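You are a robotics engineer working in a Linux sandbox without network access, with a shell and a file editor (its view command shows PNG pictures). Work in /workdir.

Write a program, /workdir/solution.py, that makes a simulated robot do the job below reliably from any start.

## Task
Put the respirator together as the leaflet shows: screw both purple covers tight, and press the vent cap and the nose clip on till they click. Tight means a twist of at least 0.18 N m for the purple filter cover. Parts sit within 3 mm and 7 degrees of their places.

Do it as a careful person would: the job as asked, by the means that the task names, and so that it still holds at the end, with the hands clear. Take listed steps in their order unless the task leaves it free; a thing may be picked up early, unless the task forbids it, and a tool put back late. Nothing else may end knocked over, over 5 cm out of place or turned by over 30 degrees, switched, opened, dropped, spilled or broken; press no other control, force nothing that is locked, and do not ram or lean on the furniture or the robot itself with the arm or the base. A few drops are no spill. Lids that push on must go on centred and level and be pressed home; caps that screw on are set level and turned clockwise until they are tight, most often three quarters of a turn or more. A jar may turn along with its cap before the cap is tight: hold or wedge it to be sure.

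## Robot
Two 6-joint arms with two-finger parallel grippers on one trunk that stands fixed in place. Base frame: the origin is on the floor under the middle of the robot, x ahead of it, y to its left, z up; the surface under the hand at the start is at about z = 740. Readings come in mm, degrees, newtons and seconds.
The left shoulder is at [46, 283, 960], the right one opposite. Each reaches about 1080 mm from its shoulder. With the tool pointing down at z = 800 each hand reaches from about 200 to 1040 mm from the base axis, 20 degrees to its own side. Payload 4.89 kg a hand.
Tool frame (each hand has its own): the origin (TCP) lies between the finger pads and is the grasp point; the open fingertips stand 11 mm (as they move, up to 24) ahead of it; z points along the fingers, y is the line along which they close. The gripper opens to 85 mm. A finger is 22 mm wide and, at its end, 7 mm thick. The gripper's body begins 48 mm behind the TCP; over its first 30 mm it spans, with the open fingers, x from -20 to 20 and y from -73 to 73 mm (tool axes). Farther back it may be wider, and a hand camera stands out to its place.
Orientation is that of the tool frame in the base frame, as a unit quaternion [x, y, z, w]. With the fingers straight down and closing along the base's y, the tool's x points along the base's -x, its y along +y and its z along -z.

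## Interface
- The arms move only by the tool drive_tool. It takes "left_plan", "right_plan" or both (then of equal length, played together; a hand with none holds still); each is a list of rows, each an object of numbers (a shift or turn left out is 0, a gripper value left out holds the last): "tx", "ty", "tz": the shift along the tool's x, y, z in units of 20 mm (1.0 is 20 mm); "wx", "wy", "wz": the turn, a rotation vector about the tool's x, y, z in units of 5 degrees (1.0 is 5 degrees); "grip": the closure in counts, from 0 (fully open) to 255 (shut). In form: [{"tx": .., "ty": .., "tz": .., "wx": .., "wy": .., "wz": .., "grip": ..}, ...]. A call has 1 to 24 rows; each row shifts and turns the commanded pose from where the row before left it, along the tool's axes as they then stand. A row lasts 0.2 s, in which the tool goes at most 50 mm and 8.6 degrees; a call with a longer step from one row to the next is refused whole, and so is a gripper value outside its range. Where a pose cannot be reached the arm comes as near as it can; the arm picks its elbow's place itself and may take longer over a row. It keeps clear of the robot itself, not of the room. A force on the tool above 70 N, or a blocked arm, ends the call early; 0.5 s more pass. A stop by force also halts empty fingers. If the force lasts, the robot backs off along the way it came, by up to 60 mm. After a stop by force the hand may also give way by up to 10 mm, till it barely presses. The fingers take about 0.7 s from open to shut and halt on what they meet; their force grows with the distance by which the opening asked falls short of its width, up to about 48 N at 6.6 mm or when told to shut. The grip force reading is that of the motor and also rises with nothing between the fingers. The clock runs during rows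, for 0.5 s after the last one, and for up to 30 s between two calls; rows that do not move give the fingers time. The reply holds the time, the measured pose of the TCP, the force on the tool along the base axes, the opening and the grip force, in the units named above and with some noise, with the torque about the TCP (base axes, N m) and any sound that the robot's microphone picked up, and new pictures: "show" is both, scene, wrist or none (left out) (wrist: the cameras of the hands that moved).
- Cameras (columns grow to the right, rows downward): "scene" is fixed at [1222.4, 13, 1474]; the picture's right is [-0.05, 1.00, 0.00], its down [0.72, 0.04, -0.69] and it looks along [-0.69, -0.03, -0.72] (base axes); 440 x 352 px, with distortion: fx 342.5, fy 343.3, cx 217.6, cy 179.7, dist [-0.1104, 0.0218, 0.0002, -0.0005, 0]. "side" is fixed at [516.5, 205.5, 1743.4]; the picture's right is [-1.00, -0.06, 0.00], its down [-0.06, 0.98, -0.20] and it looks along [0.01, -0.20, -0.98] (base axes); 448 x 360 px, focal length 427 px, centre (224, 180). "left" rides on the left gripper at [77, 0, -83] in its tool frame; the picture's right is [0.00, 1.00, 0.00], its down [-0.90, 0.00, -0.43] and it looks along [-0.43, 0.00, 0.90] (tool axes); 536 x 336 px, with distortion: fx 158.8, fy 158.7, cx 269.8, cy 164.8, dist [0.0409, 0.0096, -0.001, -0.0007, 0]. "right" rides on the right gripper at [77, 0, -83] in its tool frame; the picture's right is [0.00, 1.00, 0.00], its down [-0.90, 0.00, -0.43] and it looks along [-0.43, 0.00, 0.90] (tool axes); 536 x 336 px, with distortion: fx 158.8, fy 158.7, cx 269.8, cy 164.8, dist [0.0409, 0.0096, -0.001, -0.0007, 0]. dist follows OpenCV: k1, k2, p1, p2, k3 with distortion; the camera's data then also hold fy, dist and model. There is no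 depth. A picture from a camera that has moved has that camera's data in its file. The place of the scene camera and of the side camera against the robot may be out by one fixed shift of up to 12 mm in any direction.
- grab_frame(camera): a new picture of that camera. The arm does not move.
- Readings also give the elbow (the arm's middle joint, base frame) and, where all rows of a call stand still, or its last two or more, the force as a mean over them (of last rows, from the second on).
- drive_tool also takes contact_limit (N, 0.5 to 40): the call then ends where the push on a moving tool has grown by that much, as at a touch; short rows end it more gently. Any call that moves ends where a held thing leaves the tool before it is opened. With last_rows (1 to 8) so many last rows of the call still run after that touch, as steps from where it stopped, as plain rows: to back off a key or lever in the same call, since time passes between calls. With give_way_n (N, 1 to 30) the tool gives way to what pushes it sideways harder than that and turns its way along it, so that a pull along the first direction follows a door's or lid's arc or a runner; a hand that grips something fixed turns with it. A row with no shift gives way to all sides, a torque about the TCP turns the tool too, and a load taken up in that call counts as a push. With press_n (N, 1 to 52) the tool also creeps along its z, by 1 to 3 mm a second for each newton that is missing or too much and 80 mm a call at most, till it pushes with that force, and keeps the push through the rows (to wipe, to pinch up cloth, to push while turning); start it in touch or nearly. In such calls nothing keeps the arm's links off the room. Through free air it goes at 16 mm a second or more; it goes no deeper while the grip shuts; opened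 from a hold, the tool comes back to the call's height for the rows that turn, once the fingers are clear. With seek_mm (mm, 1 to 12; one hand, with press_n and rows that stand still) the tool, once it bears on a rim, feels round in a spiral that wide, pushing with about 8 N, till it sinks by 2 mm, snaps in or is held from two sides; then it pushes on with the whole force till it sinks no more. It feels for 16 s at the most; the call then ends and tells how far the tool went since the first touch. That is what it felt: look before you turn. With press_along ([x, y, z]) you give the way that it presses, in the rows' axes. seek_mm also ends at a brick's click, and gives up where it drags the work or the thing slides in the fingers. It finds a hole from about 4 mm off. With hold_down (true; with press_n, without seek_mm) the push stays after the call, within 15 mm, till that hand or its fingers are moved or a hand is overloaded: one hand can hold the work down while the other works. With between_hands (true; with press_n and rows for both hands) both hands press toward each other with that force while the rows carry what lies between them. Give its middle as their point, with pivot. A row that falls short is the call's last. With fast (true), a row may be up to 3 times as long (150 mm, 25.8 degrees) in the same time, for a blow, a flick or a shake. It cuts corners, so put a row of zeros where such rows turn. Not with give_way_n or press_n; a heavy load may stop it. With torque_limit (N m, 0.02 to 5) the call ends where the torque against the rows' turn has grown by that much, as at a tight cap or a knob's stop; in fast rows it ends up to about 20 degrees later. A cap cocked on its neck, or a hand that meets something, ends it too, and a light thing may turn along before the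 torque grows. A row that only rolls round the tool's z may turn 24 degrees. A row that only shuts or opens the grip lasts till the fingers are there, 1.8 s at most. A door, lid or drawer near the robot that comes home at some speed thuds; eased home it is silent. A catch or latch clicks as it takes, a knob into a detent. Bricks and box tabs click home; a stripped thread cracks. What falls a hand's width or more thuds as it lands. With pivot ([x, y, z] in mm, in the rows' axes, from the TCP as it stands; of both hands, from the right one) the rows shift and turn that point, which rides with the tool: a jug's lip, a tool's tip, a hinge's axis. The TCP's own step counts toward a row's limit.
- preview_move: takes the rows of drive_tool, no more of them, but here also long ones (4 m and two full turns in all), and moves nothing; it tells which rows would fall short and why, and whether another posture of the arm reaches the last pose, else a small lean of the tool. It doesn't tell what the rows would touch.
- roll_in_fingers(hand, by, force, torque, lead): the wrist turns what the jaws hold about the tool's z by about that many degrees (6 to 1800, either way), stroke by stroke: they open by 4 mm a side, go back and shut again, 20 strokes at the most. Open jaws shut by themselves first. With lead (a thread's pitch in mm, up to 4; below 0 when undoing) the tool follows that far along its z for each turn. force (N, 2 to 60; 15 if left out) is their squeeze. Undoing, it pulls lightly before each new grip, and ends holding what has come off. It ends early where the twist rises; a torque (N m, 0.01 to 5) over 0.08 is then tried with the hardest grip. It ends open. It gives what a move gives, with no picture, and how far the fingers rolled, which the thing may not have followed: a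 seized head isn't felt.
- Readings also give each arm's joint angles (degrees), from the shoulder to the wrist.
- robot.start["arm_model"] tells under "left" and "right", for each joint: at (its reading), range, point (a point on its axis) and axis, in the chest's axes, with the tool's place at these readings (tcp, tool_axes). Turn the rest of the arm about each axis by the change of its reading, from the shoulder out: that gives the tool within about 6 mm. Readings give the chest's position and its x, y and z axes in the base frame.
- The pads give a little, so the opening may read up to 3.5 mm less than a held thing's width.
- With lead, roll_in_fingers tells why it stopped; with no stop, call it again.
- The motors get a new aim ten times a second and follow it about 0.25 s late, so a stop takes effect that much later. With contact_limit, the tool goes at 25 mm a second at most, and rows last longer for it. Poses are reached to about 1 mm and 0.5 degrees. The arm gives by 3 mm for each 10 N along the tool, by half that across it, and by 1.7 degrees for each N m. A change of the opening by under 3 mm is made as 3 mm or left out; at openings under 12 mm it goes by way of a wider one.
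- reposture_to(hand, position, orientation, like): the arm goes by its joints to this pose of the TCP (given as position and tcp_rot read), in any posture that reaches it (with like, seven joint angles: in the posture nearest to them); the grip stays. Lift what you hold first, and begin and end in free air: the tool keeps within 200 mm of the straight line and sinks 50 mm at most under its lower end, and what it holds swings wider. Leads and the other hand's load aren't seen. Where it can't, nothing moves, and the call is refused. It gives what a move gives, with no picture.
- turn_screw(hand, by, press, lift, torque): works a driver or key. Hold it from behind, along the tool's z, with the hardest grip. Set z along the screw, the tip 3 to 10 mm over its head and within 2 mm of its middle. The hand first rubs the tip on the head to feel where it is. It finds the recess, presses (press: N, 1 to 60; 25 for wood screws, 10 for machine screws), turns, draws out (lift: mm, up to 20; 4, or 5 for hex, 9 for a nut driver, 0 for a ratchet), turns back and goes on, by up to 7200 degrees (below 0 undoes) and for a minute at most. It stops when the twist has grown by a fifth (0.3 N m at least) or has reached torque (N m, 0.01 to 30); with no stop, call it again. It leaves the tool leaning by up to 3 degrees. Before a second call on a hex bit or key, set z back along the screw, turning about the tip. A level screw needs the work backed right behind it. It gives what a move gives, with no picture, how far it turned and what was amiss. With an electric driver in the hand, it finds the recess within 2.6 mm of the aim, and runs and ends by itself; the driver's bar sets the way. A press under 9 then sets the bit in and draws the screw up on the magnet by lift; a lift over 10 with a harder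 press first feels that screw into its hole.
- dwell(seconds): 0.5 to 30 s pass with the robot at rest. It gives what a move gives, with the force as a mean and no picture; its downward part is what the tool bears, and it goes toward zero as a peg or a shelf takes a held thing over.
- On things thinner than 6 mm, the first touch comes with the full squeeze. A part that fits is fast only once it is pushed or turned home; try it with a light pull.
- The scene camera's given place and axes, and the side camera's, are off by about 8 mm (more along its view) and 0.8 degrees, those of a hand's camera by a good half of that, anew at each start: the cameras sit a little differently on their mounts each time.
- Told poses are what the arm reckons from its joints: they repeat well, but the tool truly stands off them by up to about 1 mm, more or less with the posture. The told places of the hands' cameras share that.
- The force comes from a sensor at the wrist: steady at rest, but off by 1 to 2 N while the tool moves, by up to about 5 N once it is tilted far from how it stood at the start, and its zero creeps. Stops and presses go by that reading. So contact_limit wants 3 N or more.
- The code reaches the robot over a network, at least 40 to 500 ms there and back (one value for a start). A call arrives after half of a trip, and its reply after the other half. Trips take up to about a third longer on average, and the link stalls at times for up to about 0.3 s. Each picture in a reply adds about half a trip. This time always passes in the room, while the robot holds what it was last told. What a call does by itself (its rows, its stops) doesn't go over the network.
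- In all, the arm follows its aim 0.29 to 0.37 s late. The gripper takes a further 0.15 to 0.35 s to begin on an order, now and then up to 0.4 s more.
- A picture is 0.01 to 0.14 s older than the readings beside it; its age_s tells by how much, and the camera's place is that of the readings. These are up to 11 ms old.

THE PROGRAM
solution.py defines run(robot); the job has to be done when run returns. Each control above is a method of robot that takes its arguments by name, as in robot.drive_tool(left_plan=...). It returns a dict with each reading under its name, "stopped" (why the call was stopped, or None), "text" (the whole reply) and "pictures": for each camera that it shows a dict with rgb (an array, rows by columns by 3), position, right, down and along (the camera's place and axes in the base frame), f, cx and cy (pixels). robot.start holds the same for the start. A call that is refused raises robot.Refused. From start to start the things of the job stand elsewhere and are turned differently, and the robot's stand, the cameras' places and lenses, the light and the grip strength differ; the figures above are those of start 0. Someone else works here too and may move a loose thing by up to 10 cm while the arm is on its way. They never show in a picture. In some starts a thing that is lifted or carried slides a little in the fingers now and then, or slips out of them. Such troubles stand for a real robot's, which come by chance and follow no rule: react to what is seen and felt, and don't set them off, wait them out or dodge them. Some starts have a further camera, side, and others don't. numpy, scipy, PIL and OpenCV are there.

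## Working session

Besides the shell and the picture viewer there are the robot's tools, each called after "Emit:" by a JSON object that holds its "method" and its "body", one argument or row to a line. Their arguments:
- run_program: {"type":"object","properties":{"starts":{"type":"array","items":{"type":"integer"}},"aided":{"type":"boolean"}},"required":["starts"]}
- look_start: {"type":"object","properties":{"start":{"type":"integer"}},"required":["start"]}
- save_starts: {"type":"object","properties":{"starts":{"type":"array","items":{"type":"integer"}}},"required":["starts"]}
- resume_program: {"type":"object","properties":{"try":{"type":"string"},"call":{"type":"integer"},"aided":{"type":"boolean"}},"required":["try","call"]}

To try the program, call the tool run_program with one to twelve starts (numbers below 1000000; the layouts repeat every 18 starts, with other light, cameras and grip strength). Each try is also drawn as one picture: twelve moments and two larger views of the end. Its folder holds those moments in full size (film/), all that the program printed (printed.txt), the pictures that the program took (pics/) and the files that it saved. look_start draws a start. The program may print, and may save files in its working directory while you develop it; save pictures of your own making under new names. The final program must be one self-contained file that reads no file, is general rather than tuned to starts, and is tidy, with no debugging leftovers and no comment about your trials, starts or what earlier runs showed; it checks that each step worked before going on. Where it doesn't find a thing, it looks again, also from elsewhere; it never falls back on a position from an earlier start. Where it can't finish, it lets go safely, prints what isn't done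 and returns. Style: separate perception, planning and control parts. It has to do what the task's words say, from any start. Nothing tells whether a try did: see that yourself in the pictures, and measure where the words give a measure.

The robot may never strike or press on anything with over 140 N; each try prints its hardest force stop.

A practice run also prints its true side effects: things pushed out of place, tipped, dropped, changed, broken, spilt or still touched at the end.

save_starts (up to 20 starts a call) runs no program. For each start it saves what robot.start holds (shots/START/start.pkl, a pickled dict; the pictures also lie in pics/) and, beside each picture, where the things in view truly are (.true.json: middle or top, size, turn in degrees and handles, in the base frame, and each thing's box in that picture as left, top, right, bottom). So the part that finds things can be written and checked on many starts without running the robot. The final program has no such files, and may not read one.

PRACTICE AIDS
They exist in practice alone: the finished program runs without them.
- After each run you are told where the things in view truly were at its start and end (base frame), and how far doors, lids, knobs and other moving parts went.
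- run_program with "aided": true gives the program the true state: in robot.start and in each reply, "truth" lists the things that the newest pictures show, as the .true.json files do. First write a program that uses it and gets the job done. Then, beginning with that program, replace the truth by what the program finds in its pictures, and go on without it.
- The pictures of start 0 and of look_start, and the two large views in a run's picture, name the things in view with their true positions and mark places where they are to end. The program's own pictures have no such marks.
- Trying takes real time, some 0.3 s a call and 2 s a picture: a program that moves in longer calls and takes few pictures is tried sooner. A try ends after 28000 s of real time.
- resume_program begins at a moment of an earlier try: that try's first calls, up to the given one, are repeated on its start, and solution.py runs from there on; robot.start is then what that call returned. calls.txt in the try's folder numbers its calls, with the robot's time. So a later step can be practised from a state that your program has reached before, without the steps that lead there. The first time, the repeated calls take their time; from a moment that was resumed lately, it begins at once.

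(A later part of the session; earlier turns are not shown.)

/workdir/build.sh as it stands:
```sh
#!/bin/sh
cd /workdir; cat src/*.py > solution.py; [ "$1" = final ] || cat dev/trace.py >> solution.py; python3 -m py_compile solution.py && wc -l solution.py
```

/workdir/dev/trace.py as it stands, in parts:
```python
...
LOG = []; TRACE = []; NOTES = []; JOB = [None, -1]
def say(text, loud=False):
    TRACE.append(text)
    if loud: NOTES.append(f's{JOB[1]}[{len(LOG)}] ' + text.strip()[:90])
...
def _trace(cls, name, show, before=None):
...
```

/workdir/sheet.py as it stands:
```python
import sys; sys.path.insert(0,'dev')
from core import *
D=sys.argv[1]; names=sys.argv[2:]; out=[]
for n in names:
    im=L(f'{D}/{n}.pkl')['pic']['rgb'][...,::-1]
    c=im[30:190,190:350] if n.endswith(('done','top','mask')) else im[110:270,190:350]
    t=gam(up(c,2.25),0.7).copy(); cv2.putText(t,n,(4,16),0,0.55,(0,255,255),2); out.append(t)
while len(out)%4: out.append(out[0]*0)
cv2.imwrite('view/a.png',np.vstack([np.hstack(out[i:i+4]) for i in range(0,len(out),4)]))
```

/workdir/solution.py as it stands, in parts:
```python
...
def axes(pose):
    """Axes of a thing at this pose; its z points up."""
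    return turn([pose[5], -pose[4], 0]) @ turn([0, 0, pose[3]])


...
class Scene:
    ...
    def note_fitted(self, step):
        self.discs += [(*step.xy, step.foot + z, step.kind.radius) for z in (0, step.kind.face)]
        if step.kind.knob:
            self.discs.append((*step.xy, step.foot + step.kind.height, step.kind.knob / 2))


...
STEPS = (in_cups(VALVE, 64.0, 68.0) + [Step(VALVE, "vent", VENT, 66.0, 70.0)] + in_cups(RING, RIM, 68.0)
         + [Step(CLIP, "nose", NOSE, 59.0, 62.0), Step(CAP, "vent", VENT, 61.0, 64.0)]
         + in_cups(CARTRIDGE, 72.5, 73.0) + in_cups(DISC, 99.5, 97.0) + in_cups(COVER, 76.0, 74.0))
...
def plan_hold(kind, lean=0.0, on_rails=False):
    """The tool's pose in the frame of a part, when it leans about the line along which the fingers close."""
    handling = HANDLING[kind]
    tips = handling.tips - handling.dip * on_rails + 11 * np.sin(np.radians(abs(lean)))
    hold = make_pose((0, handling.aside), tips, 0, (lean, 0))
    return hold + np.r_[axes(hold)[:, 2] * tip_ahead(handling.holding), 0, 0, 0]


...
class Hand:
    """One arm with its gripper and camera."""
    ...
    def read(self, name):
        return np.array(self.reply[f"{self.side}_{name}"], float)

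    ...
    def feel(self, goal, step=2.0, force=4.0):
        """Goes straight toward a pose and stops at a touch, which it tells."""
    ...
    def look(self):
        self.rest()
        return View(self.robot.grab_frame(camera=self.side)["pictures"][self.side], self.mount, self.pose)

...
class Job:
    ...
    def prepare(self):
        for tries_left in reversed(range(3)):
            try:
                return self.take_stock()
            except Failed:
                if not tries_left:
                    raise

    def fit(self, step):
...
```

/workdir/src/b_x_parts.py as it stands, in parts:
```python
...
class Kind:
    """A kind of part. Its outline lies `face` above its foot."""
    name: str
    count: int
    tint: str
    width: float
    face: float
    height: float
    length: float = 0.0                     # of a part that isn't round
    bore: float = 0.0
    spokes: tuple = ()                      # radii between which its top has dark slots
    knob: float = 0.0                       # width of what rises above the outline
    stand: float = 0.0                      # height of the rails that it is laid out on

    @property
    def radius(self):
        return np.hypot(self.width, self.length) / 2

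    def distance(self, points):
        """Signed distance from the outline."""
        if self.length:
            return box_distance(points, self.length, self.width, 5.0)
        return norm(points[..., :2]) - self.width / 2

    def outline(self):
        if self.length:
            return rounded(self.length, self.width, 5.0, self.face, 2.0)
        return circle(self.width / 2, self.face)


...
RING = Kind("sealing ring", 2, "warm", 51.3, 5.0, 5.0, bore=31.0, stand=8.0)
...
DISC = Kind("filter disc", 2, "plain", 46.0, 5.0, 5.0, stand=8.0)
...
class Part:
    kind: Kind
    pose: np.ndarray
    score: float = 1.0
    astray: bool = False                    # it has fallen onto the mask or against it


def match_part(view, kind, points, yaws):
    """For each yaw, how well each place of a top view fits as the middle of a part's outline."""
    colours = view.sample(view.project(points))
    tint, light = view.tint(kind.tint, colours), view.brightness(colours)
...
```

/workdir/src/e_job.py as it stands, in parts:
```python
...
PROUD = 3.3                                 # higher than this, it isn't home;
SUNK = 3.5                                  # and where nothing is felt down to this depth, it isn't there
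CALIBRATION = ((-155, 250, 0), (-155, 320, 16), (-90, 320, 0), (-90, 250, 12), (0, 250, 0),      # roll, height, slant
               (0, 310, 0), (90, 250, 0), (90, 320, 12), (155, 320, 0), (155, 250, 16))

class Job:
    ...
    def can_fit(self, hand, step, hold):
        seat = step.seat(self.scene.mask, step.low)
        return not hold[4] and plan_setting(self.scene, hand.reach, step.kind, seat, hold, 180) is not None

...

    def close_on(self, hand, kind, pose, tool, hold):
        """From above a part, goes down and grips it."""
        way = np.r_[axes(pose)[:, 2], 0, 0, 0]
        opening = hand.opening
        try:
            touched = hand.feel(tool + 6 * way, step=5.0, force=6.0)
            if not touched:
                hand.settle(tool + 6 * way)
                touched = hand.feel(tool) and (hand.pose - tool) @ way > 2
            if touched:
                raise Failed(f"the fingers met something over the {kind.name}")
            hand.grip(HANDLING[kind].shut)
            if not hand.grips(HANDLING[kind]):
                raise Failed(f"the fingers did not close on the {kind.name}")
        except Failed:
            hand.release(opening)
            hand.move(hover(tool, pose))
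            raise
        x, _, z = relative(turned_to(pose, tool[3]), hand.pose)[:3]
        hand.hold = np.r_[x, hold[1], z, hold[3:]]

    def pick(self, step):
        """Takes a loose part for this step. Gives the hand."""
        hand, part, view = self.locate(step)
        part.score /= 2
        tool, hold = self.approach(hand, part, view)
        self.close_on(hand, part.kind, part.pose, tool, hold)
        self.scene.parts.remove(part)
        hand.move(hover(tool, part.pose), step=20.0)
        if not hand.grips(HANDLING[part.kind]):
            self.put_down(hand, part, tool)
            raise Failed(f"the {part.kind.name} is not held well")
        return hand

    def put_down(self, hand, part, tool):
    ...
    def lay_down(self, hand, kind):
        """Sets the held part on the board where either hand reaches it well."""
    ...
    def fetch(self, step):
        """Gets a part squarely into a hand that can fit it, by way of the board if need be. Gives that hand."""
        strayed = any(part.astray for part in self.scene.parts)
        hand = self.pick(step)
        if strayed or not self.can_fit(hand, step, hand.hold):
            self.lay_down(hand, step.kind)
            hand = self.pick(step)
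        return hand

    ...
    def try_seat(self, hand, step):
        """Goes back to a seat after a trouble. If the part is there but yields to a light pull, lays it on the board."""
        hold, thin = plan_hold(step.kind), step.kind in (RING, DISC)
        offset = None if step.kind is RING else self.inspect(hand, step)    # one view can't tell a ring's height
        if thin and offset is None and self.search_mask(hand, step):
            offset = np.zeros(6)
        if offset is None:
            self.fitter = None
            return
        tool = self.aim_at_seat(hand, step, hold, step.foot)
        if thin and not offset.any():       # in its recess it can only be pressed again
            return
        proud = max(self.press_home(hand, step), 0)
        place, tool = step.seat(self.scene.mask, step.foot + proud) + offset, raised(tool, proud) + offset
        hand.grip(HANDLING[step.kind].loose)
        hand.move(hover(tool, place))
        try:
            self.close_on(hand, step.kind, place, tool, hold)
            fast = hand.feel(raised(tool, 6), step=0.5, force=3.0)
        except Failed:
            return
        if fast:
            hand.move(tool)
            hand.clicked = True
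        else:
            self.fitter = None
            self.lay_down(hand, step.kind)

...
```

View /workdir/runs/044_start4004/film.png

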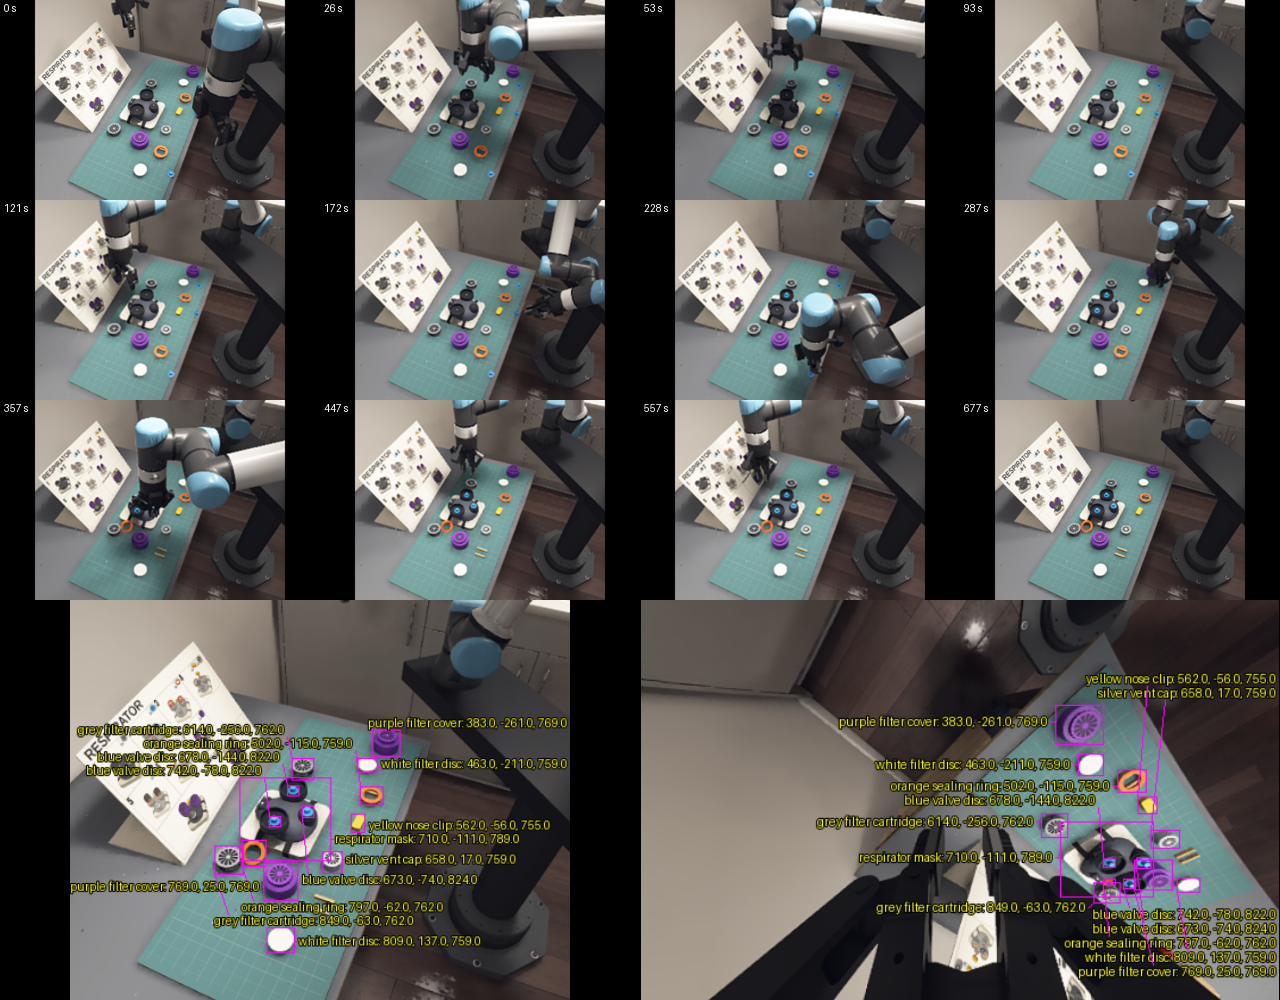

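```bash
cd /workdir && ls runs/044_start4004/pics | grep png | sed -n '40,70p' | tr '\n' ' '; cat dev/sheet.py; cat dev/x_stray.py; cat dev/x_recover.py; cat dev/trace.py
```

```text
152_left.png 163_left.png 166_left.png 178_left.png 183_right.png 187_right.png 199_right.png 202_right.png 213_right.png 218_left.png 222_left.png 233_left.png 236_left.png 239_left.png 243_left.png 246_left.png 252_right.png 269_right.png 272_right.png 275_right.png 278_right.png 281_right.png 286_right.png 301_right.png 304_right.png 307_right.png 310_right.png 313_right.png 318_right.png 332_right.png 336_right.png import sys
from PIL import Image
d,out,cols,k=sys.argv[1],sys.argv[2],int(sys.argv[3]),float(sys.argv[4])
import glob
files=[glob.glob(f'{d}/pics/{n}_*.png')[0] for n in sys.argv[5:]]
ims=[Image.open(f).convert('RGB') for f in files]
ims=[i.resize((int(i.width*k),int(i.height*k)),Image.BICUBIC) for i in ims]
w,h=ims[0].size
S=Image.new('RGB',(w*cols,h*((len(ims)+cols-1)//cols)))
for n,i in enumerate(ims): S.paste(i,(w*(n%cols),h*(n//cols)))
S.save(out)

import random
ARM = dict(on=False, p=0.12)
_drive0 = Hand._drive
def _drive1(self, rows, **options):
    j = JOB[0]
    if ARM['on'] and self.hold is not None and 'tx' in rows[0] and not options:
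        at, frame = self.aim[:3].copy(), tool_axes(self.aim)
        for k, row in enumerate(rows):
            at = at + frame @ [row['tx'], row['ty'], row['tz']] * 20
            frame = frame @ turn(np.array([row['wx'], row['wy'], row['wz']]) * 5)
            if norm(at[:2] - j.scene.mask[:2]) < 125 and (random.random() < ARM['p'] or ARM.get('now')):
                ARM['on'] = False
                rows = [dict(r) for r in rows[:k + 3]]
                rows[k]['grip'] = float(np.interp(self.opening + 9, [0, 11.2, 18.4, 32.4, 45.4, 58.3], [255, 220, 200, 160, 120, 80]))
                try: _drive0(self, rows + [{}] * 3)
                except Lost: pass
                self.aim, self.hold = self.pose, None
                say(f'DROP at {to_local(j.scene.mask, at)}')
                raise Lost('dropped')
    return _drive0(self, rows, **options)
Hand._drive = _drive1

_attempt0, _aim0, _fit0 = Job.attempt, Job.aim_at_seat, Job.fit
DROPS = {}; OUT = []
STEPS = [s for s in STEPS if s.kind in (VALVE, RING, CARTRIDGE, DISC)]
def _aim1(self, hand, step, hold, height):
    if hand.hold is None or step.kind not in (RING, DISC) or DROPS.get(step, 0) >= 2: return _aim0(self, hand, step, hold, height)
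    DROPS[step] = DROPS.get(step, 0) + 1
    ARM['on'] = True; ARM['p'] = 0.08
    try:
        _aim0(self, hand, step, hold, height)
        ARM['now'] = True; hand.move(hand.aim + np.r_[random.uniform(2, 16) * bearing(random.uniform(0, 360)), -random.uniform(0, 25), 0, 0, 0])
    except Lost:
        ARM['on'] = ARM['now'] = False
        hand.rest(); hand.rest(); word = 'orange' if step.kind is RING else 'white'
        ts = {tuple(t['centre']): t for cam in (hand.side, 'scene') for t in self.robot.grab_frame(camera=cam)['truth'] if t['name'].startswith(word)}
        ts = [t for c, t in ts.items() if not self.scene.on_rails(Part(step.kind, make_pose(c, c[2] - 2.5)))
              and not (step.where.startswith('second') and norm(to_local(self.scene.mask, c)[:2] - CUPS[0]) < 3)]
        OUT.append(word[0] + step.where[0] + ':' + ' '.join('%.0f,%.0f,%.0f' % tuple(to_local(self.scene.mask, t['centre'])) + f'/{t["tilt"]}' for t in ts)); say(OUT[-1])
        raise
    finally: ARM['on'] = ARM['now'] = False
Job.aim_at_seat = _aim1
_rec0 = Job.recover
def _rec1(self, step, trouble):
    if str(trouble) != 'dropped': OUT.append('!' + str(trouble)[4:26])
    return _rec0(self, step, trouble)
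Job.recover = _rec1
_trace(Job, 'search_mask', lambda j, r, h, s: OUT.append('S' + ('cup' if r else '+' if any(p.astray for p in j.scene.parts) else '-')) or f'search {r} ' + ' '.join(str(relative(j.scene.mask, p.pose)) for p in j.scene.parts if p.astray))
_trace(Job, 'inspect', lambda j, r, h, s, *a: f'inspect {None if r is None else r[:2]}')
def run(robot):
    try: _run(robot)
    except Exception: say(traceback.format_exc()); print(traceback.format_exc()[-500:])
    print(' '.join(OUT)[:700])
    open('trace.txt', 'w').write('\n'.join(TRACE) + '\n')
    pickle.dump(dict(start=dict(robot.start), log=LOG[20:]), open('data.pkl', 'wb'))


# ---- development harness ----
import pickle, sys, time, traceback
np.set_printoptions(suppress=True, linewidth=200, precision=1)
LOG = []; TRACE = []; NOTES = []; JOB = [None, -1]
def say(text, loud=False):
    TRACE.append(text)
    if loud: NOTES.append(f's{JOB[1]}[{len(LOG)}] ' + text.strip()[:90])
def _where():
    f = sys._getframe(2)
    while f.f_code.co_name in ('look', 'look_at', '_w', '<listcomp>', '<genexpr>', '_look'): f = f.f_back
    return f.f_code.co_name
def _look(self):
    self.rest(); r = self.robot.grab_frame(camera=self.side); j = JOB[0]
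    LOG.append(dict(tag=_where(), side=self.side, pic=r['pictures'][self.side], pose=self.pose, mount=self.mount, truth=r.get('truth'), opening=self.opening,
                    step=JOB[1], time=self.reply['time'], mask=j.scene.mask, board=j.scene.board, hold=self.hold, grip=float(self.read('grip_force'))))
    return View(r['pictures'][self.side], self.mount, self.pose)
Hand.look = _look
def _trace(cls, name, show, before=None):
    inner = getattr(cls, name)
    def _w(self, *a, **k):
        if before: before(self, *a, **k)
        try: r = inner(self, *a, **k)
        except Exception as e:
            if not getattr(e, 'said', 0): say(f'  !{name}: {type(e).__name__} {e}', True)
            e.said = 1; raise
        text = show(self, r, *a, **k)
        if text: say(text)
        return r
    setattr(cls, name, _w)
def _step(j, step, *a): JOB[1] = STEPS.index(step)
_trace(Job, 'attempt', lambda *a: '', _step)
_trace(Job, 'try_seat', lambda j, r, h, s: say('   tried seat, fast %s' % bool(j.fitter), True))
_trace(Job, 'pick', lambda j, h, s: f'[{len(LOG)}] t={h.reply["time"]:.0f} pick {s.kind.name} {h.side} at {h.pose} hold {h.hold} w={h.opening} g={h.read("grip_force")}')
_trace(Job, 'calibrate', lambda j, r, h: f'calibrated {h.side} {h.mount} mask {j.scene.mask}')
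_trace(Job, 'take_stock', lambda j, r: 'stock ' + ' '.join(f'{p.kind.name.split()[0][:4]}{p.kind.name.split()[1][:4]}:{p.score:.2f}' for p in j.scene.parts))
_trace(Job, 'lay_down', lambda j, r, *a: f'   laid at {j.scene.parts[-1].pose}')
_trace(Job, 'aim_at_seat', lambda j, r, *a: f'   aim {r}')
_trace(Job, 'press_home', lambda j, r, h, s: f'   proud {r:.1f} clicked {h.clicked}')
_trace(Hand, 'feel', lambda h, r, g, **k: f'      feel {r} {(h.pose - g)[:3]} F {h.read("ft_force")}' if h.hold is not None else '')
def _press(h, r, f, *a, **k):
    if 'seek_mm' in k: say(f'      seek {r[0]} ' + str(r[1])[25:70], 'sank' not in str(r[1]))
_trace(Hand, 'press', _press)
_trace(Hand, 'screw', lambda h, r, *a: f'   screwed {r} t={h.reply["time"]} {h.pose} M {h.read("moment")}')
#_trace(Job, 'choose_hand', lambda j, r, p, s: f'   choose {r.side} {p.pose[:2]} of ' + ' '.join(f'{q.pose[:2]}{q.score:.2f}' for q in j.scene.parts if q.kind is p.kind))
_take = Hand._take
def _take2(self, reply):
    heard = [l for l in reply['text'].splitlines() if 'heard' in l]
    s = reply['stopped']
    if heard or (s and 'force on the tool changed' not in s): say(f'     * {reply["time"]} {heard} {(s or "")[:90].split("): ")[-1]} at {reply[self.side + "_position"]}', 'thud' in str(heard) or '70 N' in str(s) or 'left the' in str(s))
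    return _take(self, reply)
Hand._take = _take2
_job_init = Job.__init__
def _init(self, robot): JOB[0] = self; _job_init(self, robot)
Job.__init__ = _init
_run = run
def run(robot):
    t = time.process_time()
    try: _run(robot)
    except Exception: say(traceback.format_exc()); print(traceback.format_exc()[-500:])
    print('last step', JOB[1], 'cpu', round(time.process_time() - t), 'pics', len(LOG), '|', ' | '.join(NOTES)[:900])
    open('trace.txt', 'w').write('\n'.join(TRACE) + '\n')
    pickle.dump(dict(start=dict(robot.start), log=LOG), open('data.pkl', 'wb'))
```

```bash
cd /workdir && ls runs/044_start4004/pics | grep png | sed -n '1,100p' | tr '\n' ' '; 
```

```text
000_left.png 000_right.png 000_scene.png 000_side.png 005_right.png 008_right.png 012_right.png 018_left.png 021_left.png 025_left.png 029_left.png 033_left.png 036_left.png 040_left.png 043_left.png 047_left.png 050_left.png 054_left.png 057_left.png 061_left.png 064_left.png 069_right.png 074_right.png 077_right.png 081_right.png 084_right.png 088_right.png 091_right.png 095_right.png 098_right.png 102_right.png 105_right.png 109_right.png 113_right.png 117_right.png 127_right.png 130_right.png 143_right.png 148_left.png 152_left.png 163_left.png 166_left.png 178_left.png 183_right.png 187_right.png 199_right.png 202_right.png 213_right.png 218_left.png 222_left.png 233_left.png 236_left.png 239_left.png 243_left.png 246_left.png 252_right.png 269_right.png 272_right.png 275_right.png 278_right.png 281_right.png 286_right.png 301_right.png 304_right.png 307_right.png 310_right.png 313_right.png 318_right.png 332_right.png 336_right.png 339_right.png 342_right.png 345_right.png 349_right.png 364_right.png 367_right.png 370_right.png 373_right.png 376_right.png 381_right.png 395_right.png 398_right.png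 402_right.png 405_right.png 408_right.png 412_right.png 429_right.png 432_right.png 435_right.png 438_right.png 441_right.png 446_right.png 
```

```bash
cd /workdir && python3 dev/sheet.py runs/044_start4004 view/a.png 2 1.4 222 233 243 252 286 446
```

```text
(no output)
```

View /workdir/view/a.png

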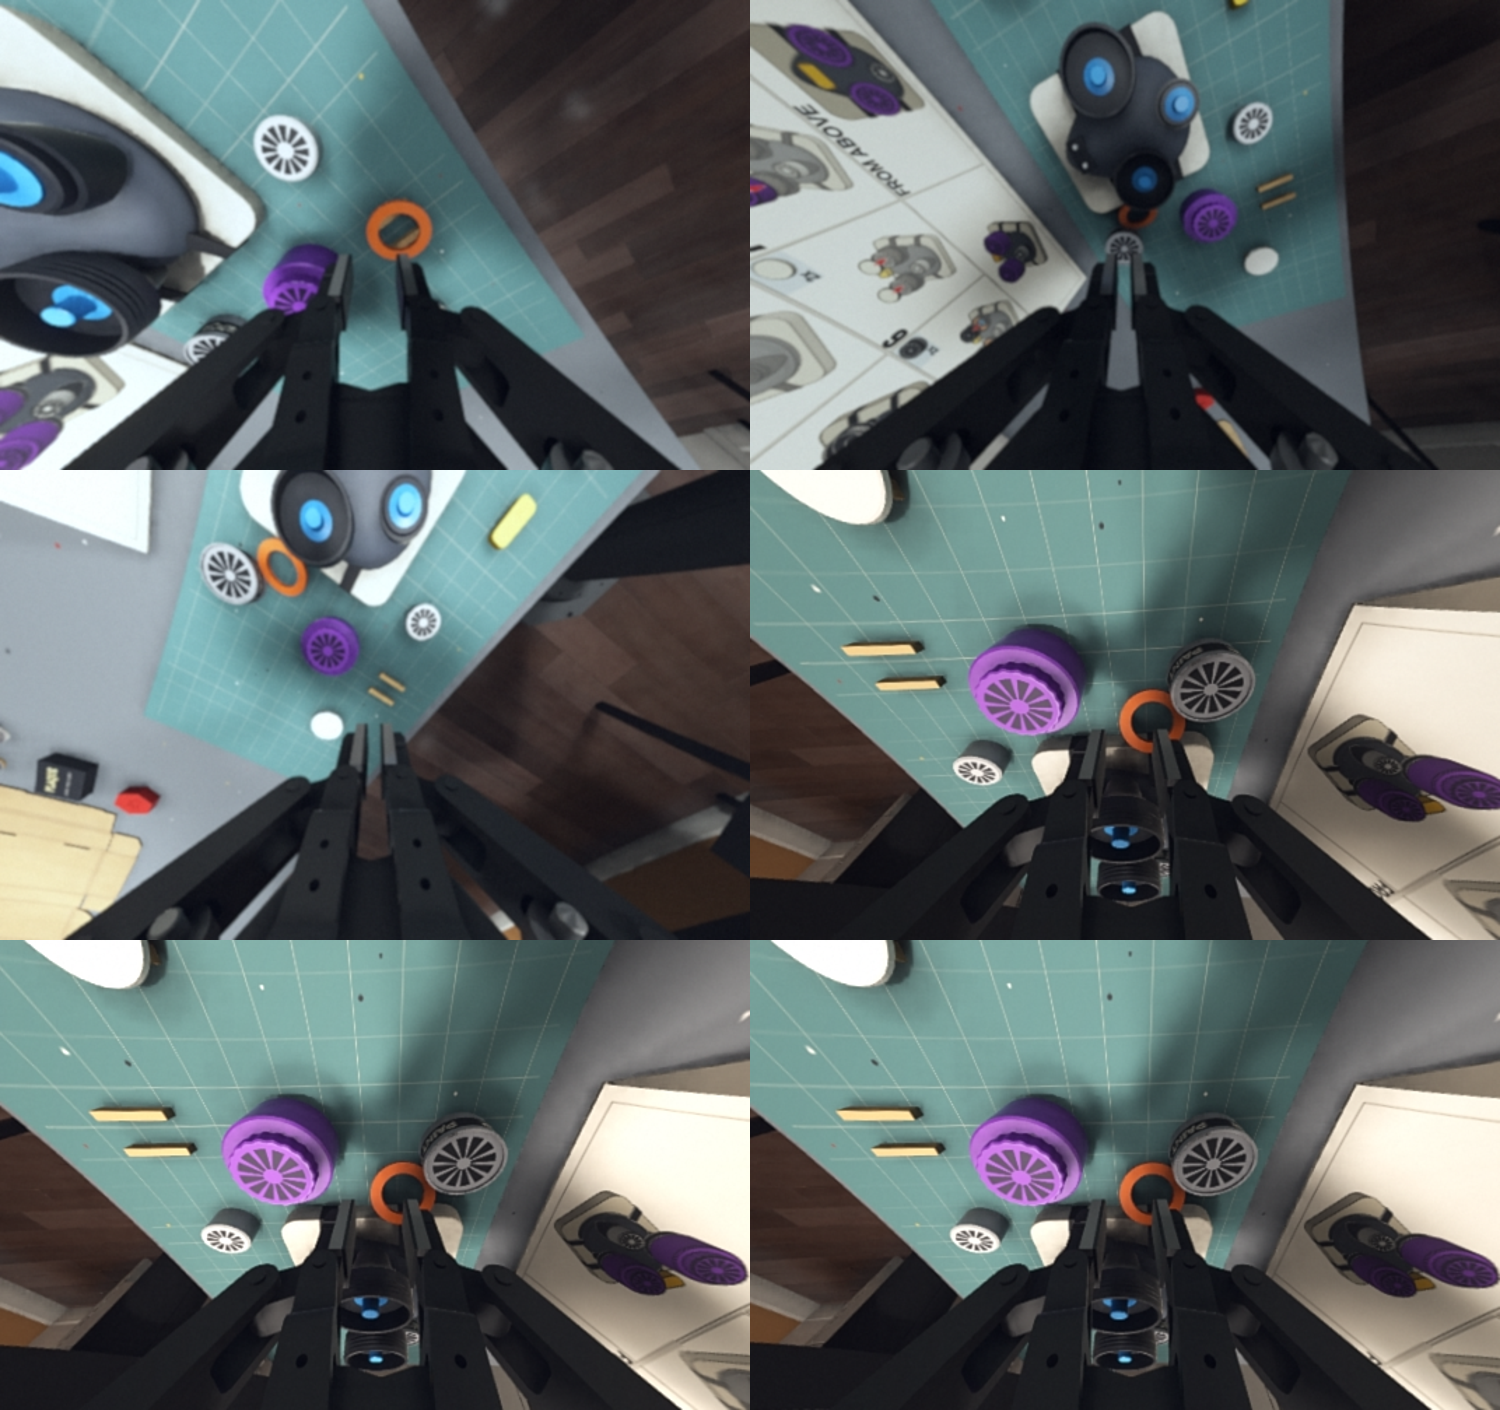

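```bash
cd /workdir && ls dev; cat > dev/x_res.py <<'E'

FIRST = 3
_close0 = Job.close_on
def _truth(robot, side, word):
    return [(t['centre'], t.get('tilt'), t.get('turn')) for t in robot.grab_frame(camera=side)['truth'] if t['name'].startswith(word)]
def _close1(self, hand, kind, pose, tool, hold):
    say(f'close_on pose {pose} tool {tool} hold {hold} truth {_truth(self.robot, hand.side, "orange")}')
    return _close0(self, hand, kind, pose, tool, hold)
Job.close_on = _close1
_trace(Hand, 'grips', lambda h, r, *a: f'   grips {r} w={h.opening} g={h.read("grip_force")} at {h.pose} F {h.read("ft_force")}')
_trace(Hand, 'feel', lambda h, r, g, **k: f'      feel {r} {(h.pose - g)[:3]} F {h.read("ft_force")}')
_grips0 = Hand.grips
def _grips1(self, handling):
    r = _grips0(self, handling)
    if not r: self.look(); self.robot.grab_frame(camera='scene')
    return r
Hand.grips = _grips1
def run(robot):
    global TRIES
    TRIES = 2
    job = Job(robot)
    try:
        job.prepare()
        for s in STEPS[:FIRST]: job.scene.note_fitted(s)
        job.fitter = job.working[0]
        job.fit(STEPS[FIRST])
    except Exception: say(traceback.format_exc()[-300:])
    print('\n'.join(TRACE))
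    pickle.dump(dict(start=dict(robot.start), log=LOG), open('data.pkl', 'wb'))
E
./build.sh; cat dev/x_res.py >> solution.py
```

```text
arm2.py
base.py
cal0.pkl
cal1.pkl
cal2.pkl
collect.py
core.py
dv.py
e1.py
e10.py
e2.py
e3.py
e4.py
e4lib.py
e5.py
e6.py
e7.py
e7lib.py
e8.py
e9.py
load.py
mounts.pkl
pics.py
reach.py
sheet.py
st.py
strays
t_alarm.py
t_cal.py
t_cal2.py
t_cal3.py
t_close.py
t_col.py
t_cov.py
t_det.py
t_find.py
t_fit.py
t_fit2.py
t_hold.py
t_hover.py
t_inhand.py
t_lay.py
t_mask.py
t_moved.py
t_plan.py
t_shows.py
t_shows2.py
t_shows3.py
t_shows4.py
t_tilt.py
t_top.py
trace.py
vis.py
x_collect.py
x_disc.py
x_drop.py
x_recover.py
x_stray.py
x_thin.py
1499 solution.py
```

Emit:
{"method": "resume_program", "body": {
  "try": "044_start4004",
  "call": 213,
  "aided": true
}}

```text
start 4004: the program ran to its end; ended at 633 s after 159 calls; force stops 0; side effects: none; picture: runs/045_start4004/film.png
truly, at the start (base frame, mm): respirator mask middle [710.0, -111.0, 789.0], turned -135.0 degrees; blue valve disc middle [713.0, 188.0, 754.0], turned 141.0 degrees; blue valve disc middle [493.0, -18.0, 752.0], turned -119.0 degrees; blue valve disc middle [400.0, -168.0, 754.0], turned 145.0 degrees; orange sealing ring middle [713.0, 97.0, 759.0], turned -135.0 degrees; grey filter cartridge middle [849.0, -63.0, 762.0], turned -46.0 degrees; white filter disc middle [809.0, 137.0, 759.0], turned -135.0 degrees; orange sealing ring middle [502.0, -115.0, 759.0], turned -135.0 degrees; grey filter cartridge middle [614.0, -256.0, 762.0], turned 28.0 degrees; white filter disc middle [463.0, -211.0, 759.0], turned -135.0 degrees; purple filter cover middle [769.0, 25.0, 769.0], turned 65.0 degrees; purple filter cover middle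 [383.0, -261.0, 769.0], turned -43.0 degrees; silver vent cap middle [658.0, 17.0, 759.0], turned 166.0 degrees; yellow nose clip middle [562.0, -56.0, 755.0], turned 43.0 degrees; leaflet middle [875.0, -320.0, 873.0], turned -130.0 degrees; teal project board middle [675.0, -76.0, 748.0], turned -135.0 degrees
truly, at the end (base frame, mm): respirator mask middle [710.0, -111.0, 789.0], turned -135.0 degrees; blue valve disc middle [742.0, -78.0, 822.0], turned 162.0 degrees; blue valve disc middle [678.0, -144.0, 822.0], turned -113.0 degrees; blue valve disc middle [673.0, -74.0, 824.0], turned 145.0 degrees; orange sealing ring middle [797.0, -61.0, 762.0], turned -37.0 degrees; grey filter cartridge middle [849.0, -63.0, 762.0], turned -46.0 degrees; white filter disc middle [809.0, 137.0, 759.0], turned -135.0 degrees; orange sealing ring middle [502.0, -115.0, 759.0], turned -135.0 degrees; grey filter cartridge middle [614.0, -256.0, 762.0], turned 28.0 degrees; white filter disc middle [463.0, -211.0, 759.0], turned -135.0 degrees; purple filter cover middle [769.0, 25.0, 769.0], turned 65.0 degrees; purple filter cover middle [383.0, -261.0, 769.0], turned -43.0 degrees; silver vent cap middle [658.0, 17.0, 759.0], turned 166.0 degrees; yellow nose clip middle [562.0, -56.0, 755.0], turned 43.0 degrees; teal project board middle [675.0, -76.0, 748.0], turned -135.0 degrees; leaflet middle [875.0, -320.0, 873.0], turned -130.0 degrees
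calibrated right [-0.9 -0.2  6.5 -0.3  0.1 -0.1] mask [ 710.7 -110.9  749.   225.1    0.     0. ]
calibrated left [ 1.8  2.  -5.8 -0.   0.3  0.2] mask [ 709.1 -112.1  749.   225.3    0.     0. ]
stock sealring:1.00 noseclip:1.00 ventcap:0.97 filtdisc:0.96 sealring:0.95 filtcart:0.94 filtdisc:0.93 filtcart:0.80 filtcove:0.76 filtcove:0.73 noseclip:0.55 noseclip:0.54
   tried seat, fast False
close_on pose [796.6 -62.5 760.7   0.  -22.6 -21.1] tool [788.5 -43.7 788.4  43.1  -8.   -7.5] hold [-8.3 19.2 27.3  0.  20.   0. ] truth [([798.0, -61.0, 762.0], 155, None), ([502.0, -115.0, 759.0], 0, None)]
      feel False [ 0.3 -0.3 -0.2] F [ 0.7 -0.7  0.6]
      feel False [ 0.7  0.  -0.4] F [ 0.8 -0.6  1.2]
   grips False w=8.1 g=0.0 at [789.3 -43.8 788.1  43.3  -8.1  -7.5] F [ 0.7 -0.9  1.2]
  !pick: Failed the fingers did not close on the sealing ring
   tried seat, fast False
close_on pose [797.7 -60.9 761.    0.  -21.5 -21.6] tool [789.7 -41.7 787.7  45.2 -10.2 -10.2] hold [-6.7 19.2 27.1  0.  16.   0. ] truth [([797.0, -61.0, 762.0], 155, None), ([502.0, -115.0, 759.0], 0, None)]
      feel False [-0.1 -0.5  0.2] F [ 0.3 -0.6  0.7]
      feel False [ 0.  -0.4  0.7] F [ 0.1 -0.6  1.3]
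   grips False w=8.1 g=0.0 at [789.8 -42.1 788.4  45.2 -10.  -10.3] F [-0.1 -0.6  1.2]
  !pick: Failed the fingers did not close on the sealing ring
^^^^^^^^^^^^^^^^^^^^^^^^
  File "solution.py", line 1507, in _close1
    return _close0(self, hand, kind, pose, tool, hold)
  File "solution.py", line 1220, in close_on
    raise Failed(f"the fingers did not close on the {kind.name}")
<run_path>.Failed: the fingers did not close on the sealing ring
```

```bash
cd /workdir && cat src/b_w_mask.py | sed -n 1,30p; grep -n "def tip_ahead" -A6 src/*.py; python3 - <<'E'
import re
def sub(p, old, new):
    s=open(p).read(); assert s.count(old)==1,(p,old); open(p,'w').write(s.replace(old,new))
sub('src/b_x_parts.py','''    @property
    def radius(self):
        return np.hypot(self.width, self.length) / 2
''','''    @property
    def radius(self):
        return np.hypot(self.width, self.length) / 2

    @property
    def thin(self):
        return self.height < 6
''')
sub('src/b_x_parts.py','''    astray: bool = False                    # it has fallen onto the mask or against it
''','''    astray: bool = False                    # it has fallen onto the mask or against it

    @property
    def propped(self):
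        return self.kind.thin and self.pose[4:].any()
''')
J='src/e_job.py'
sub(J,'''SUNK = 3.5                                  # and where nothing is felt down to this depth, it isn't there
''','''SUNK = 3.5                                  # and where nothing is felt down to this depth, it isn't there
UNDER = 6.0                                 # how far the fingertips feel their way under a propped part
''')
sub(J,'''    def close_on(self, hand, kind, pose, tool, hold):
        """From above a part, goes down and grips it."""
        way = np.r_[axes(pose)[:, 2], 0, 0, 0]
        opening = hand.opening
''','''    def close_on(self, hand, part, tool, hold):
        """From above a part, goes down and grips it."""
        kind, pose, opening = part.kind, part.pose, hand.opening
        way = np.r_[axes(pose)[:, 2], 0, 0, 0]
''')
sub(J,'touched = hand.feel(tool) and (hand.pose - tool) @ way > 2','touched = hand.feel(tool - UNDER * part.propped * way) and (hand.pose - tool) @ way > 2')
sub(J,'"""Takes a loose part for this step. Gives the hand."""','"""Takes a loose part for this step. Gives the hand and the part as it lay."""')
sub(J,'self.close_on(hand, part.kind, part.pose, tool, hold)','self.close_on(hand, part, tool, hold)')
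sub(J,'''is not held well")
        return hand
''','''is not held well")
        return hand, part
''')
sub(J,'''        strayed = any(part.astray for part in self.scene.parts)
        hand = self.pick(step)
        if strayed or not self.can_fit(hand, step, hand.hold):
            self.lay_down(hand, step.kind)
            hand = self.pick(step)
''','''        hand, part = self.pick(step)
        if part.astray or part.propped or not self.can_fit(hand, step, hand.hold):
            self.lay_down(hand, step.kind)
            hand, _ = self.pick(step)
''')
sub(J,'self.close_on(hand, step.kind, place, tool, hold)','self.close_on(hand, Part(step.kind, place), tool, hold)')
sub(J,'hold, thin = plan_hold(step.kind), step.kind in (RING, DISC)','hold, thin = plan_hold(step.kind), step.kind.thin')
sub('dev/trace.py',"""lambda j, h, s: f'[{len(LOG)}] t={h.reply["time"]:.0f} pick {s.kind.name} {h.side} at {h.pose} hold {h.hold} w={h.opening} g={h.read("grip_force")}')""",
 """lambda j, r, s: f'[{len(LOG)}] t={r[0].reply["time"]:.0f} pick {s.kind.name} {r[0].side} at {r[0].pose} hold {r[0].hold} w={r[0].opening} g={r[0].read("grip_force")}')""")
sub('dev/x_res.py','''def _close1(self, hand, kind, pose, tool, hold):
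    say(f'close_on pose {pose} tool {tool} hold {hold} truth {_truth(self.robot, hand.side, "orange")}')
    return _close0(self, hand, kind, pose, tool, hold)''','''def _close1(self, hand, part, tool, hold):
    say(f'close_on pose {part.pose} tool {tool} hold {hold} truth {_truth(self.robot, hand.side, "orange")}')
    return _close0(self, hand, part, tool, hold)''')
E
./build.sh; cat dev/x_res.py >> solution.py
```

```text
# ---- The board and the mask. Their poses, and those of loose parts, lie at their feet. ----

BOARD = (760.0, 330.0)
BOARD_HEIGHT = 9.0
PLATE = (150.0, 160.0, 20.5)                # the white plate that the mask is strapped to
PLATE_HEIGHT = 18.2
NEAR_PLATE = 45.0                           # within this distance the mask may hide a part or prop it up
PLATE_OUTLINE = rounded(*PLATE, PLATE_HEIGHT)
CUPS, VENT, NOSE = ((46.0, 0.0), (-46.0, 0.0)), (0.0, -52.0), (0.0, 46.0)
RIM = 80.0
MASK_BODY = ([(0, -12, 20, 58), (0, 20, 20, 40), (0, 45, 20, 27), (0, -4, 50, 42),        # level discs: x, y, z, radius
              (*NOSE, 45, 17), (*NOSE, 62, 15), (*VENT, 50, 19), (*VENT, 68, 17)]
             + [(*cup, z, 30) for cup in CUPS for z in (50, 65, RIM)])


def find_board(views):
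    """The board's rough pose, with its y pointing away from the robot, or None."""
    cell = 8.0
    points = grid(make_pose((650, 0), TABLE + BOARD_HEIGHT), 1500, 1700, cell)
    seen = [view.sees(points) for view in views]
    teal = sum(view.tint("teal", view.sample(view.project(points))) * part for view, part in zip(views, seen))
    teal = (teal / np.maximum(sum(seen), 1)).astype(np.float32)
    offsets = grid(np.zeros(6), 900, 900, cell)
    best, found = 0.2, None
    for yaw in np.arange(0, 180, 1.5):
        distance = box_distance(to_local(make_pose((0, 0), 0, yaw), offsets), *BOARD)
        score = mean_over(teal, distance < 0) - 0.3 * mean_over(teal, (distance > 0) & (distance < 30))
        if score.max() > best:
            best, place = score.max(), points.reshape(-1, 3)[score.argmax()]
src/a_geometry.py:116:def tip_ahead(opening):
src/a_geometry.py-117-    """How far the fingertips stand ahead of the TCP."""
src/a_geometry.py-118-    return np.interp(opening, [0, 18.4, 32.4, 45.4, 58.3, 72.4, 85.3], [24.2, 24.2, 23.4, 21.9, 19.3, 15.6, 11.0])
src/a_geometry.py-119-
src/a_geometry.py-120-
src/a_geometry.py-121-class Reach:
src/a_geometry.py-122-    """Closed-form reach of one arm, from the model that the robot gives."""
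1507 solution.py
```

Emit:
{"method": "resume_program", "body": {
  "try": "044_start4004",
  "call": 213,
  "aided": true
}}

```text
start 4004: the program ran to its end; ended at 633 s after 154 calls; force stops 0; side effects: none; picture: runs/046_start4004/film.png
truly, at the start (base frame, mm): respirator mask middle [710.0, -111.0, 789.0], turned -135.0 degrees; blue valve disc middle [713.0, 188.0, 754.0], turned 141.0 degrees; blue valve disc middle [493.0, -18.0, 752.0], turned -119.0 degrees; blue valve disc middle [400.0, -168.0, 754.0], turned 145.0 degrees; orange sealing ring middle [713.0, 97.0, 759.0], turned -135.0 degrees; grey filter cartridge middle [849.0, -63.0, 762.0], turned -46.0 degrees; white filter disc middle [809.0, 137.0, 759.0], turned -135.0 degrees; orange sealing ring middle [502.0, -115.0, 759.0], turned -135.0 degrees; grey filter cartridge middle [614.0, -256.0, 762.0], turned 28.0 degrees; white filter disc middle [463.0, -211.0, 759.0], turned -135.0 degrees; purple filter cover middle [769.0, 25.0, 769.0], turned 65.0 degrees; purple filter cover middle [383.0, -261.0, 769.0], turned -43.0 degrees; silver vent cap middle [658.0, 17.0, 759.0], turned 166.0 degrees; yellow nose clip middle [562.0, -56.0, 755.0], turned 43.0 degrees; leaflet middle [875.0, -320.0, 873.0], turned -130.0 degrees; teal project board middle [675.0, -76.0, 748.0], turned -135.0 degrees
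truly, at the end (base frame, mm): respirator mask middle [710.0, -112.0, 789.0], turned -135.0 degrees; blue valve disc middle [742.0, -79.0, 822.0], turned 161.0 degrees; blue valve disc middle [678.0, -144.0, 822.0], turned -113.0 degrees; blue valve disc middle [673.0, -74.0, 824.0], turned 145.0 degrees; orange sealing ring middle [677.0, -144.0, 819.0], turned -41.0 degrees; grey filter cartridge middle [855.0, -60.0, 762.0], turned -54.0 degrees; white filter disc middle [809.0, 137.0, 759.0], turned -135.0 degrees; orange sealing ring middle [502.0, -115.0, 759.0], turned -135.0 degrees; grey filter cartridge middle [614.0, -256.0, 762.0], turned 28.0 degrees; white filter disc middle [463.0, -211.0, 759.0], turned -135.0 degrees; purple filter cover middle [769.0, 25.0, 769.0], turned 65.0 degrees; purple filter cover middle [383.0, -261.0, 769.0], turned -43.0 degrees; silver vent cap middle [658.0, 17.0, 759.0], turned 166.0 degrees; yellow nose clip middle [562.0, -56.0, 755.0], turned 43.0 degrees; teal project board middle [675.0, -76.0, 748.0], turned -135.0 degrees; leaflet middle [875.0, -320.0, 873.0], turned -130.0 degrees
calibrated right [-0.5 -0.4  6.4 -0.4 -0.  -0.1] mask [ 710.8 -110.8  749.   225.1    0.     0. ]
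calibrated left [ 2.1  2.  -5.7 -0.1  0.3  0.3] mask [ 709.1 -112.1  749.   225.2    0.     0. ]
stock noseclip:1.00 sealring:1.00 ventcap:0.97 filtdisc:0.95 sealring:0.95 filtdisc:0.94 filtcart:0.94 filtcart:0.80 filtcove:0.76 filtcove:0.74 noseclip:0.57 noseclip:0.57
   tried seat, fast False
close_on pose [796.4 -62.6 760.5   0.  -22.6 -20.9] tool [788.4 -43.9 788.2  42.7  -7.9  -7.3] hold [-8.3 19.2 27.3  0.  20.   0. ] truth [([798.0, -61.0, 762.0], 155, None), ([502.0, -115.0, 759.0], 0, None)]
      feel False [-0.8 -0.6  0.7] F [-0.3 -0.7  1.4]
      feel False [ 0.2  0.4 -0.1] F [ 0.9 -0.9  1.1]
   grips True w=12.7 g=16.8 at [787.5 -45.3 783.   43.   -7.6  -6.9] F [4.6 1.1 1.6]
   grips True w=12.4 g=16.4 at [806.4 -26.7 830.7  42.8  -7.8  -7.1] F [ 0.2 -0.7  0.6]
[34] t=576 pick sealing ring right at [806.4 -26.7 830.7  42.8  -7.8  -7.1] hold [-7.  19.2 22.   0.  20.   0. ] w=12.4 g=16.4
      feel False [ 0.  -0.4  1. ] F [ 1.3 -0.8  0. ]
      feel False [ 0.  -0.4  1. ] F [ 1.3 -0.8  0. ]
      feel True [ 0.  -0.6  8.5] F [ 1.   0.1 -0.5]
      feel True [ 0.  -0.6  8.5] F [ 1.   0.1 -0.5]
   laid at [ 518.4 -320.4  749.    45.     0.     0. ]
close_on pose [ 519.7 -320.3  749.    45.     0.     0. ] tool [ 506.2 -306.7  774.    45.    -0.    -0. ] hold [ 0.  19.2 25.   0.   0.   0. ] truth [([519.0, -321.0, 751.0], 180, None), ([502.0, -115.0, 759.0], 0, None)]
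      feel False [ 0.3 -0.1  0.2] F [0.7 0.  0.2]
      feel False [ 0.6 -0.1  0.1] F [-0.1 -0.2  1. ]
   grips True w=12.4 g=16.9 at [ 506.9 -306.9  774.1   45.    -0.1   -0. ] F [ 0.1 -0.2  1.2]
   grips True w=12.4 g=17.0 at [ 505.9 -306.8  824.    45.    -0.1   -0. ] F [ 0.5 -0.6  0.6]
[36] t=607 pick sealing ring right at [ 505.9 -306.8  824.    45.    -0.1   -0. ] hold [ 0.4 19.2 25.1  0.   0.   0. ] w=12.4 g=17.0
   aim [ 664.7 -129.7  854.1   44.8   -0.    -0. ]
      feel False [-0.2 -0.7  0.1] F [ 0.6 -0.4  0.5]
      feel False [-0.2 -0.7  0.1] F [ 0.6 -0.4  0.5]
      feel True [ 0.7 -0.1  6.8] F [0.6 0.4 1.6]
   proud 0.5 clicked False
```

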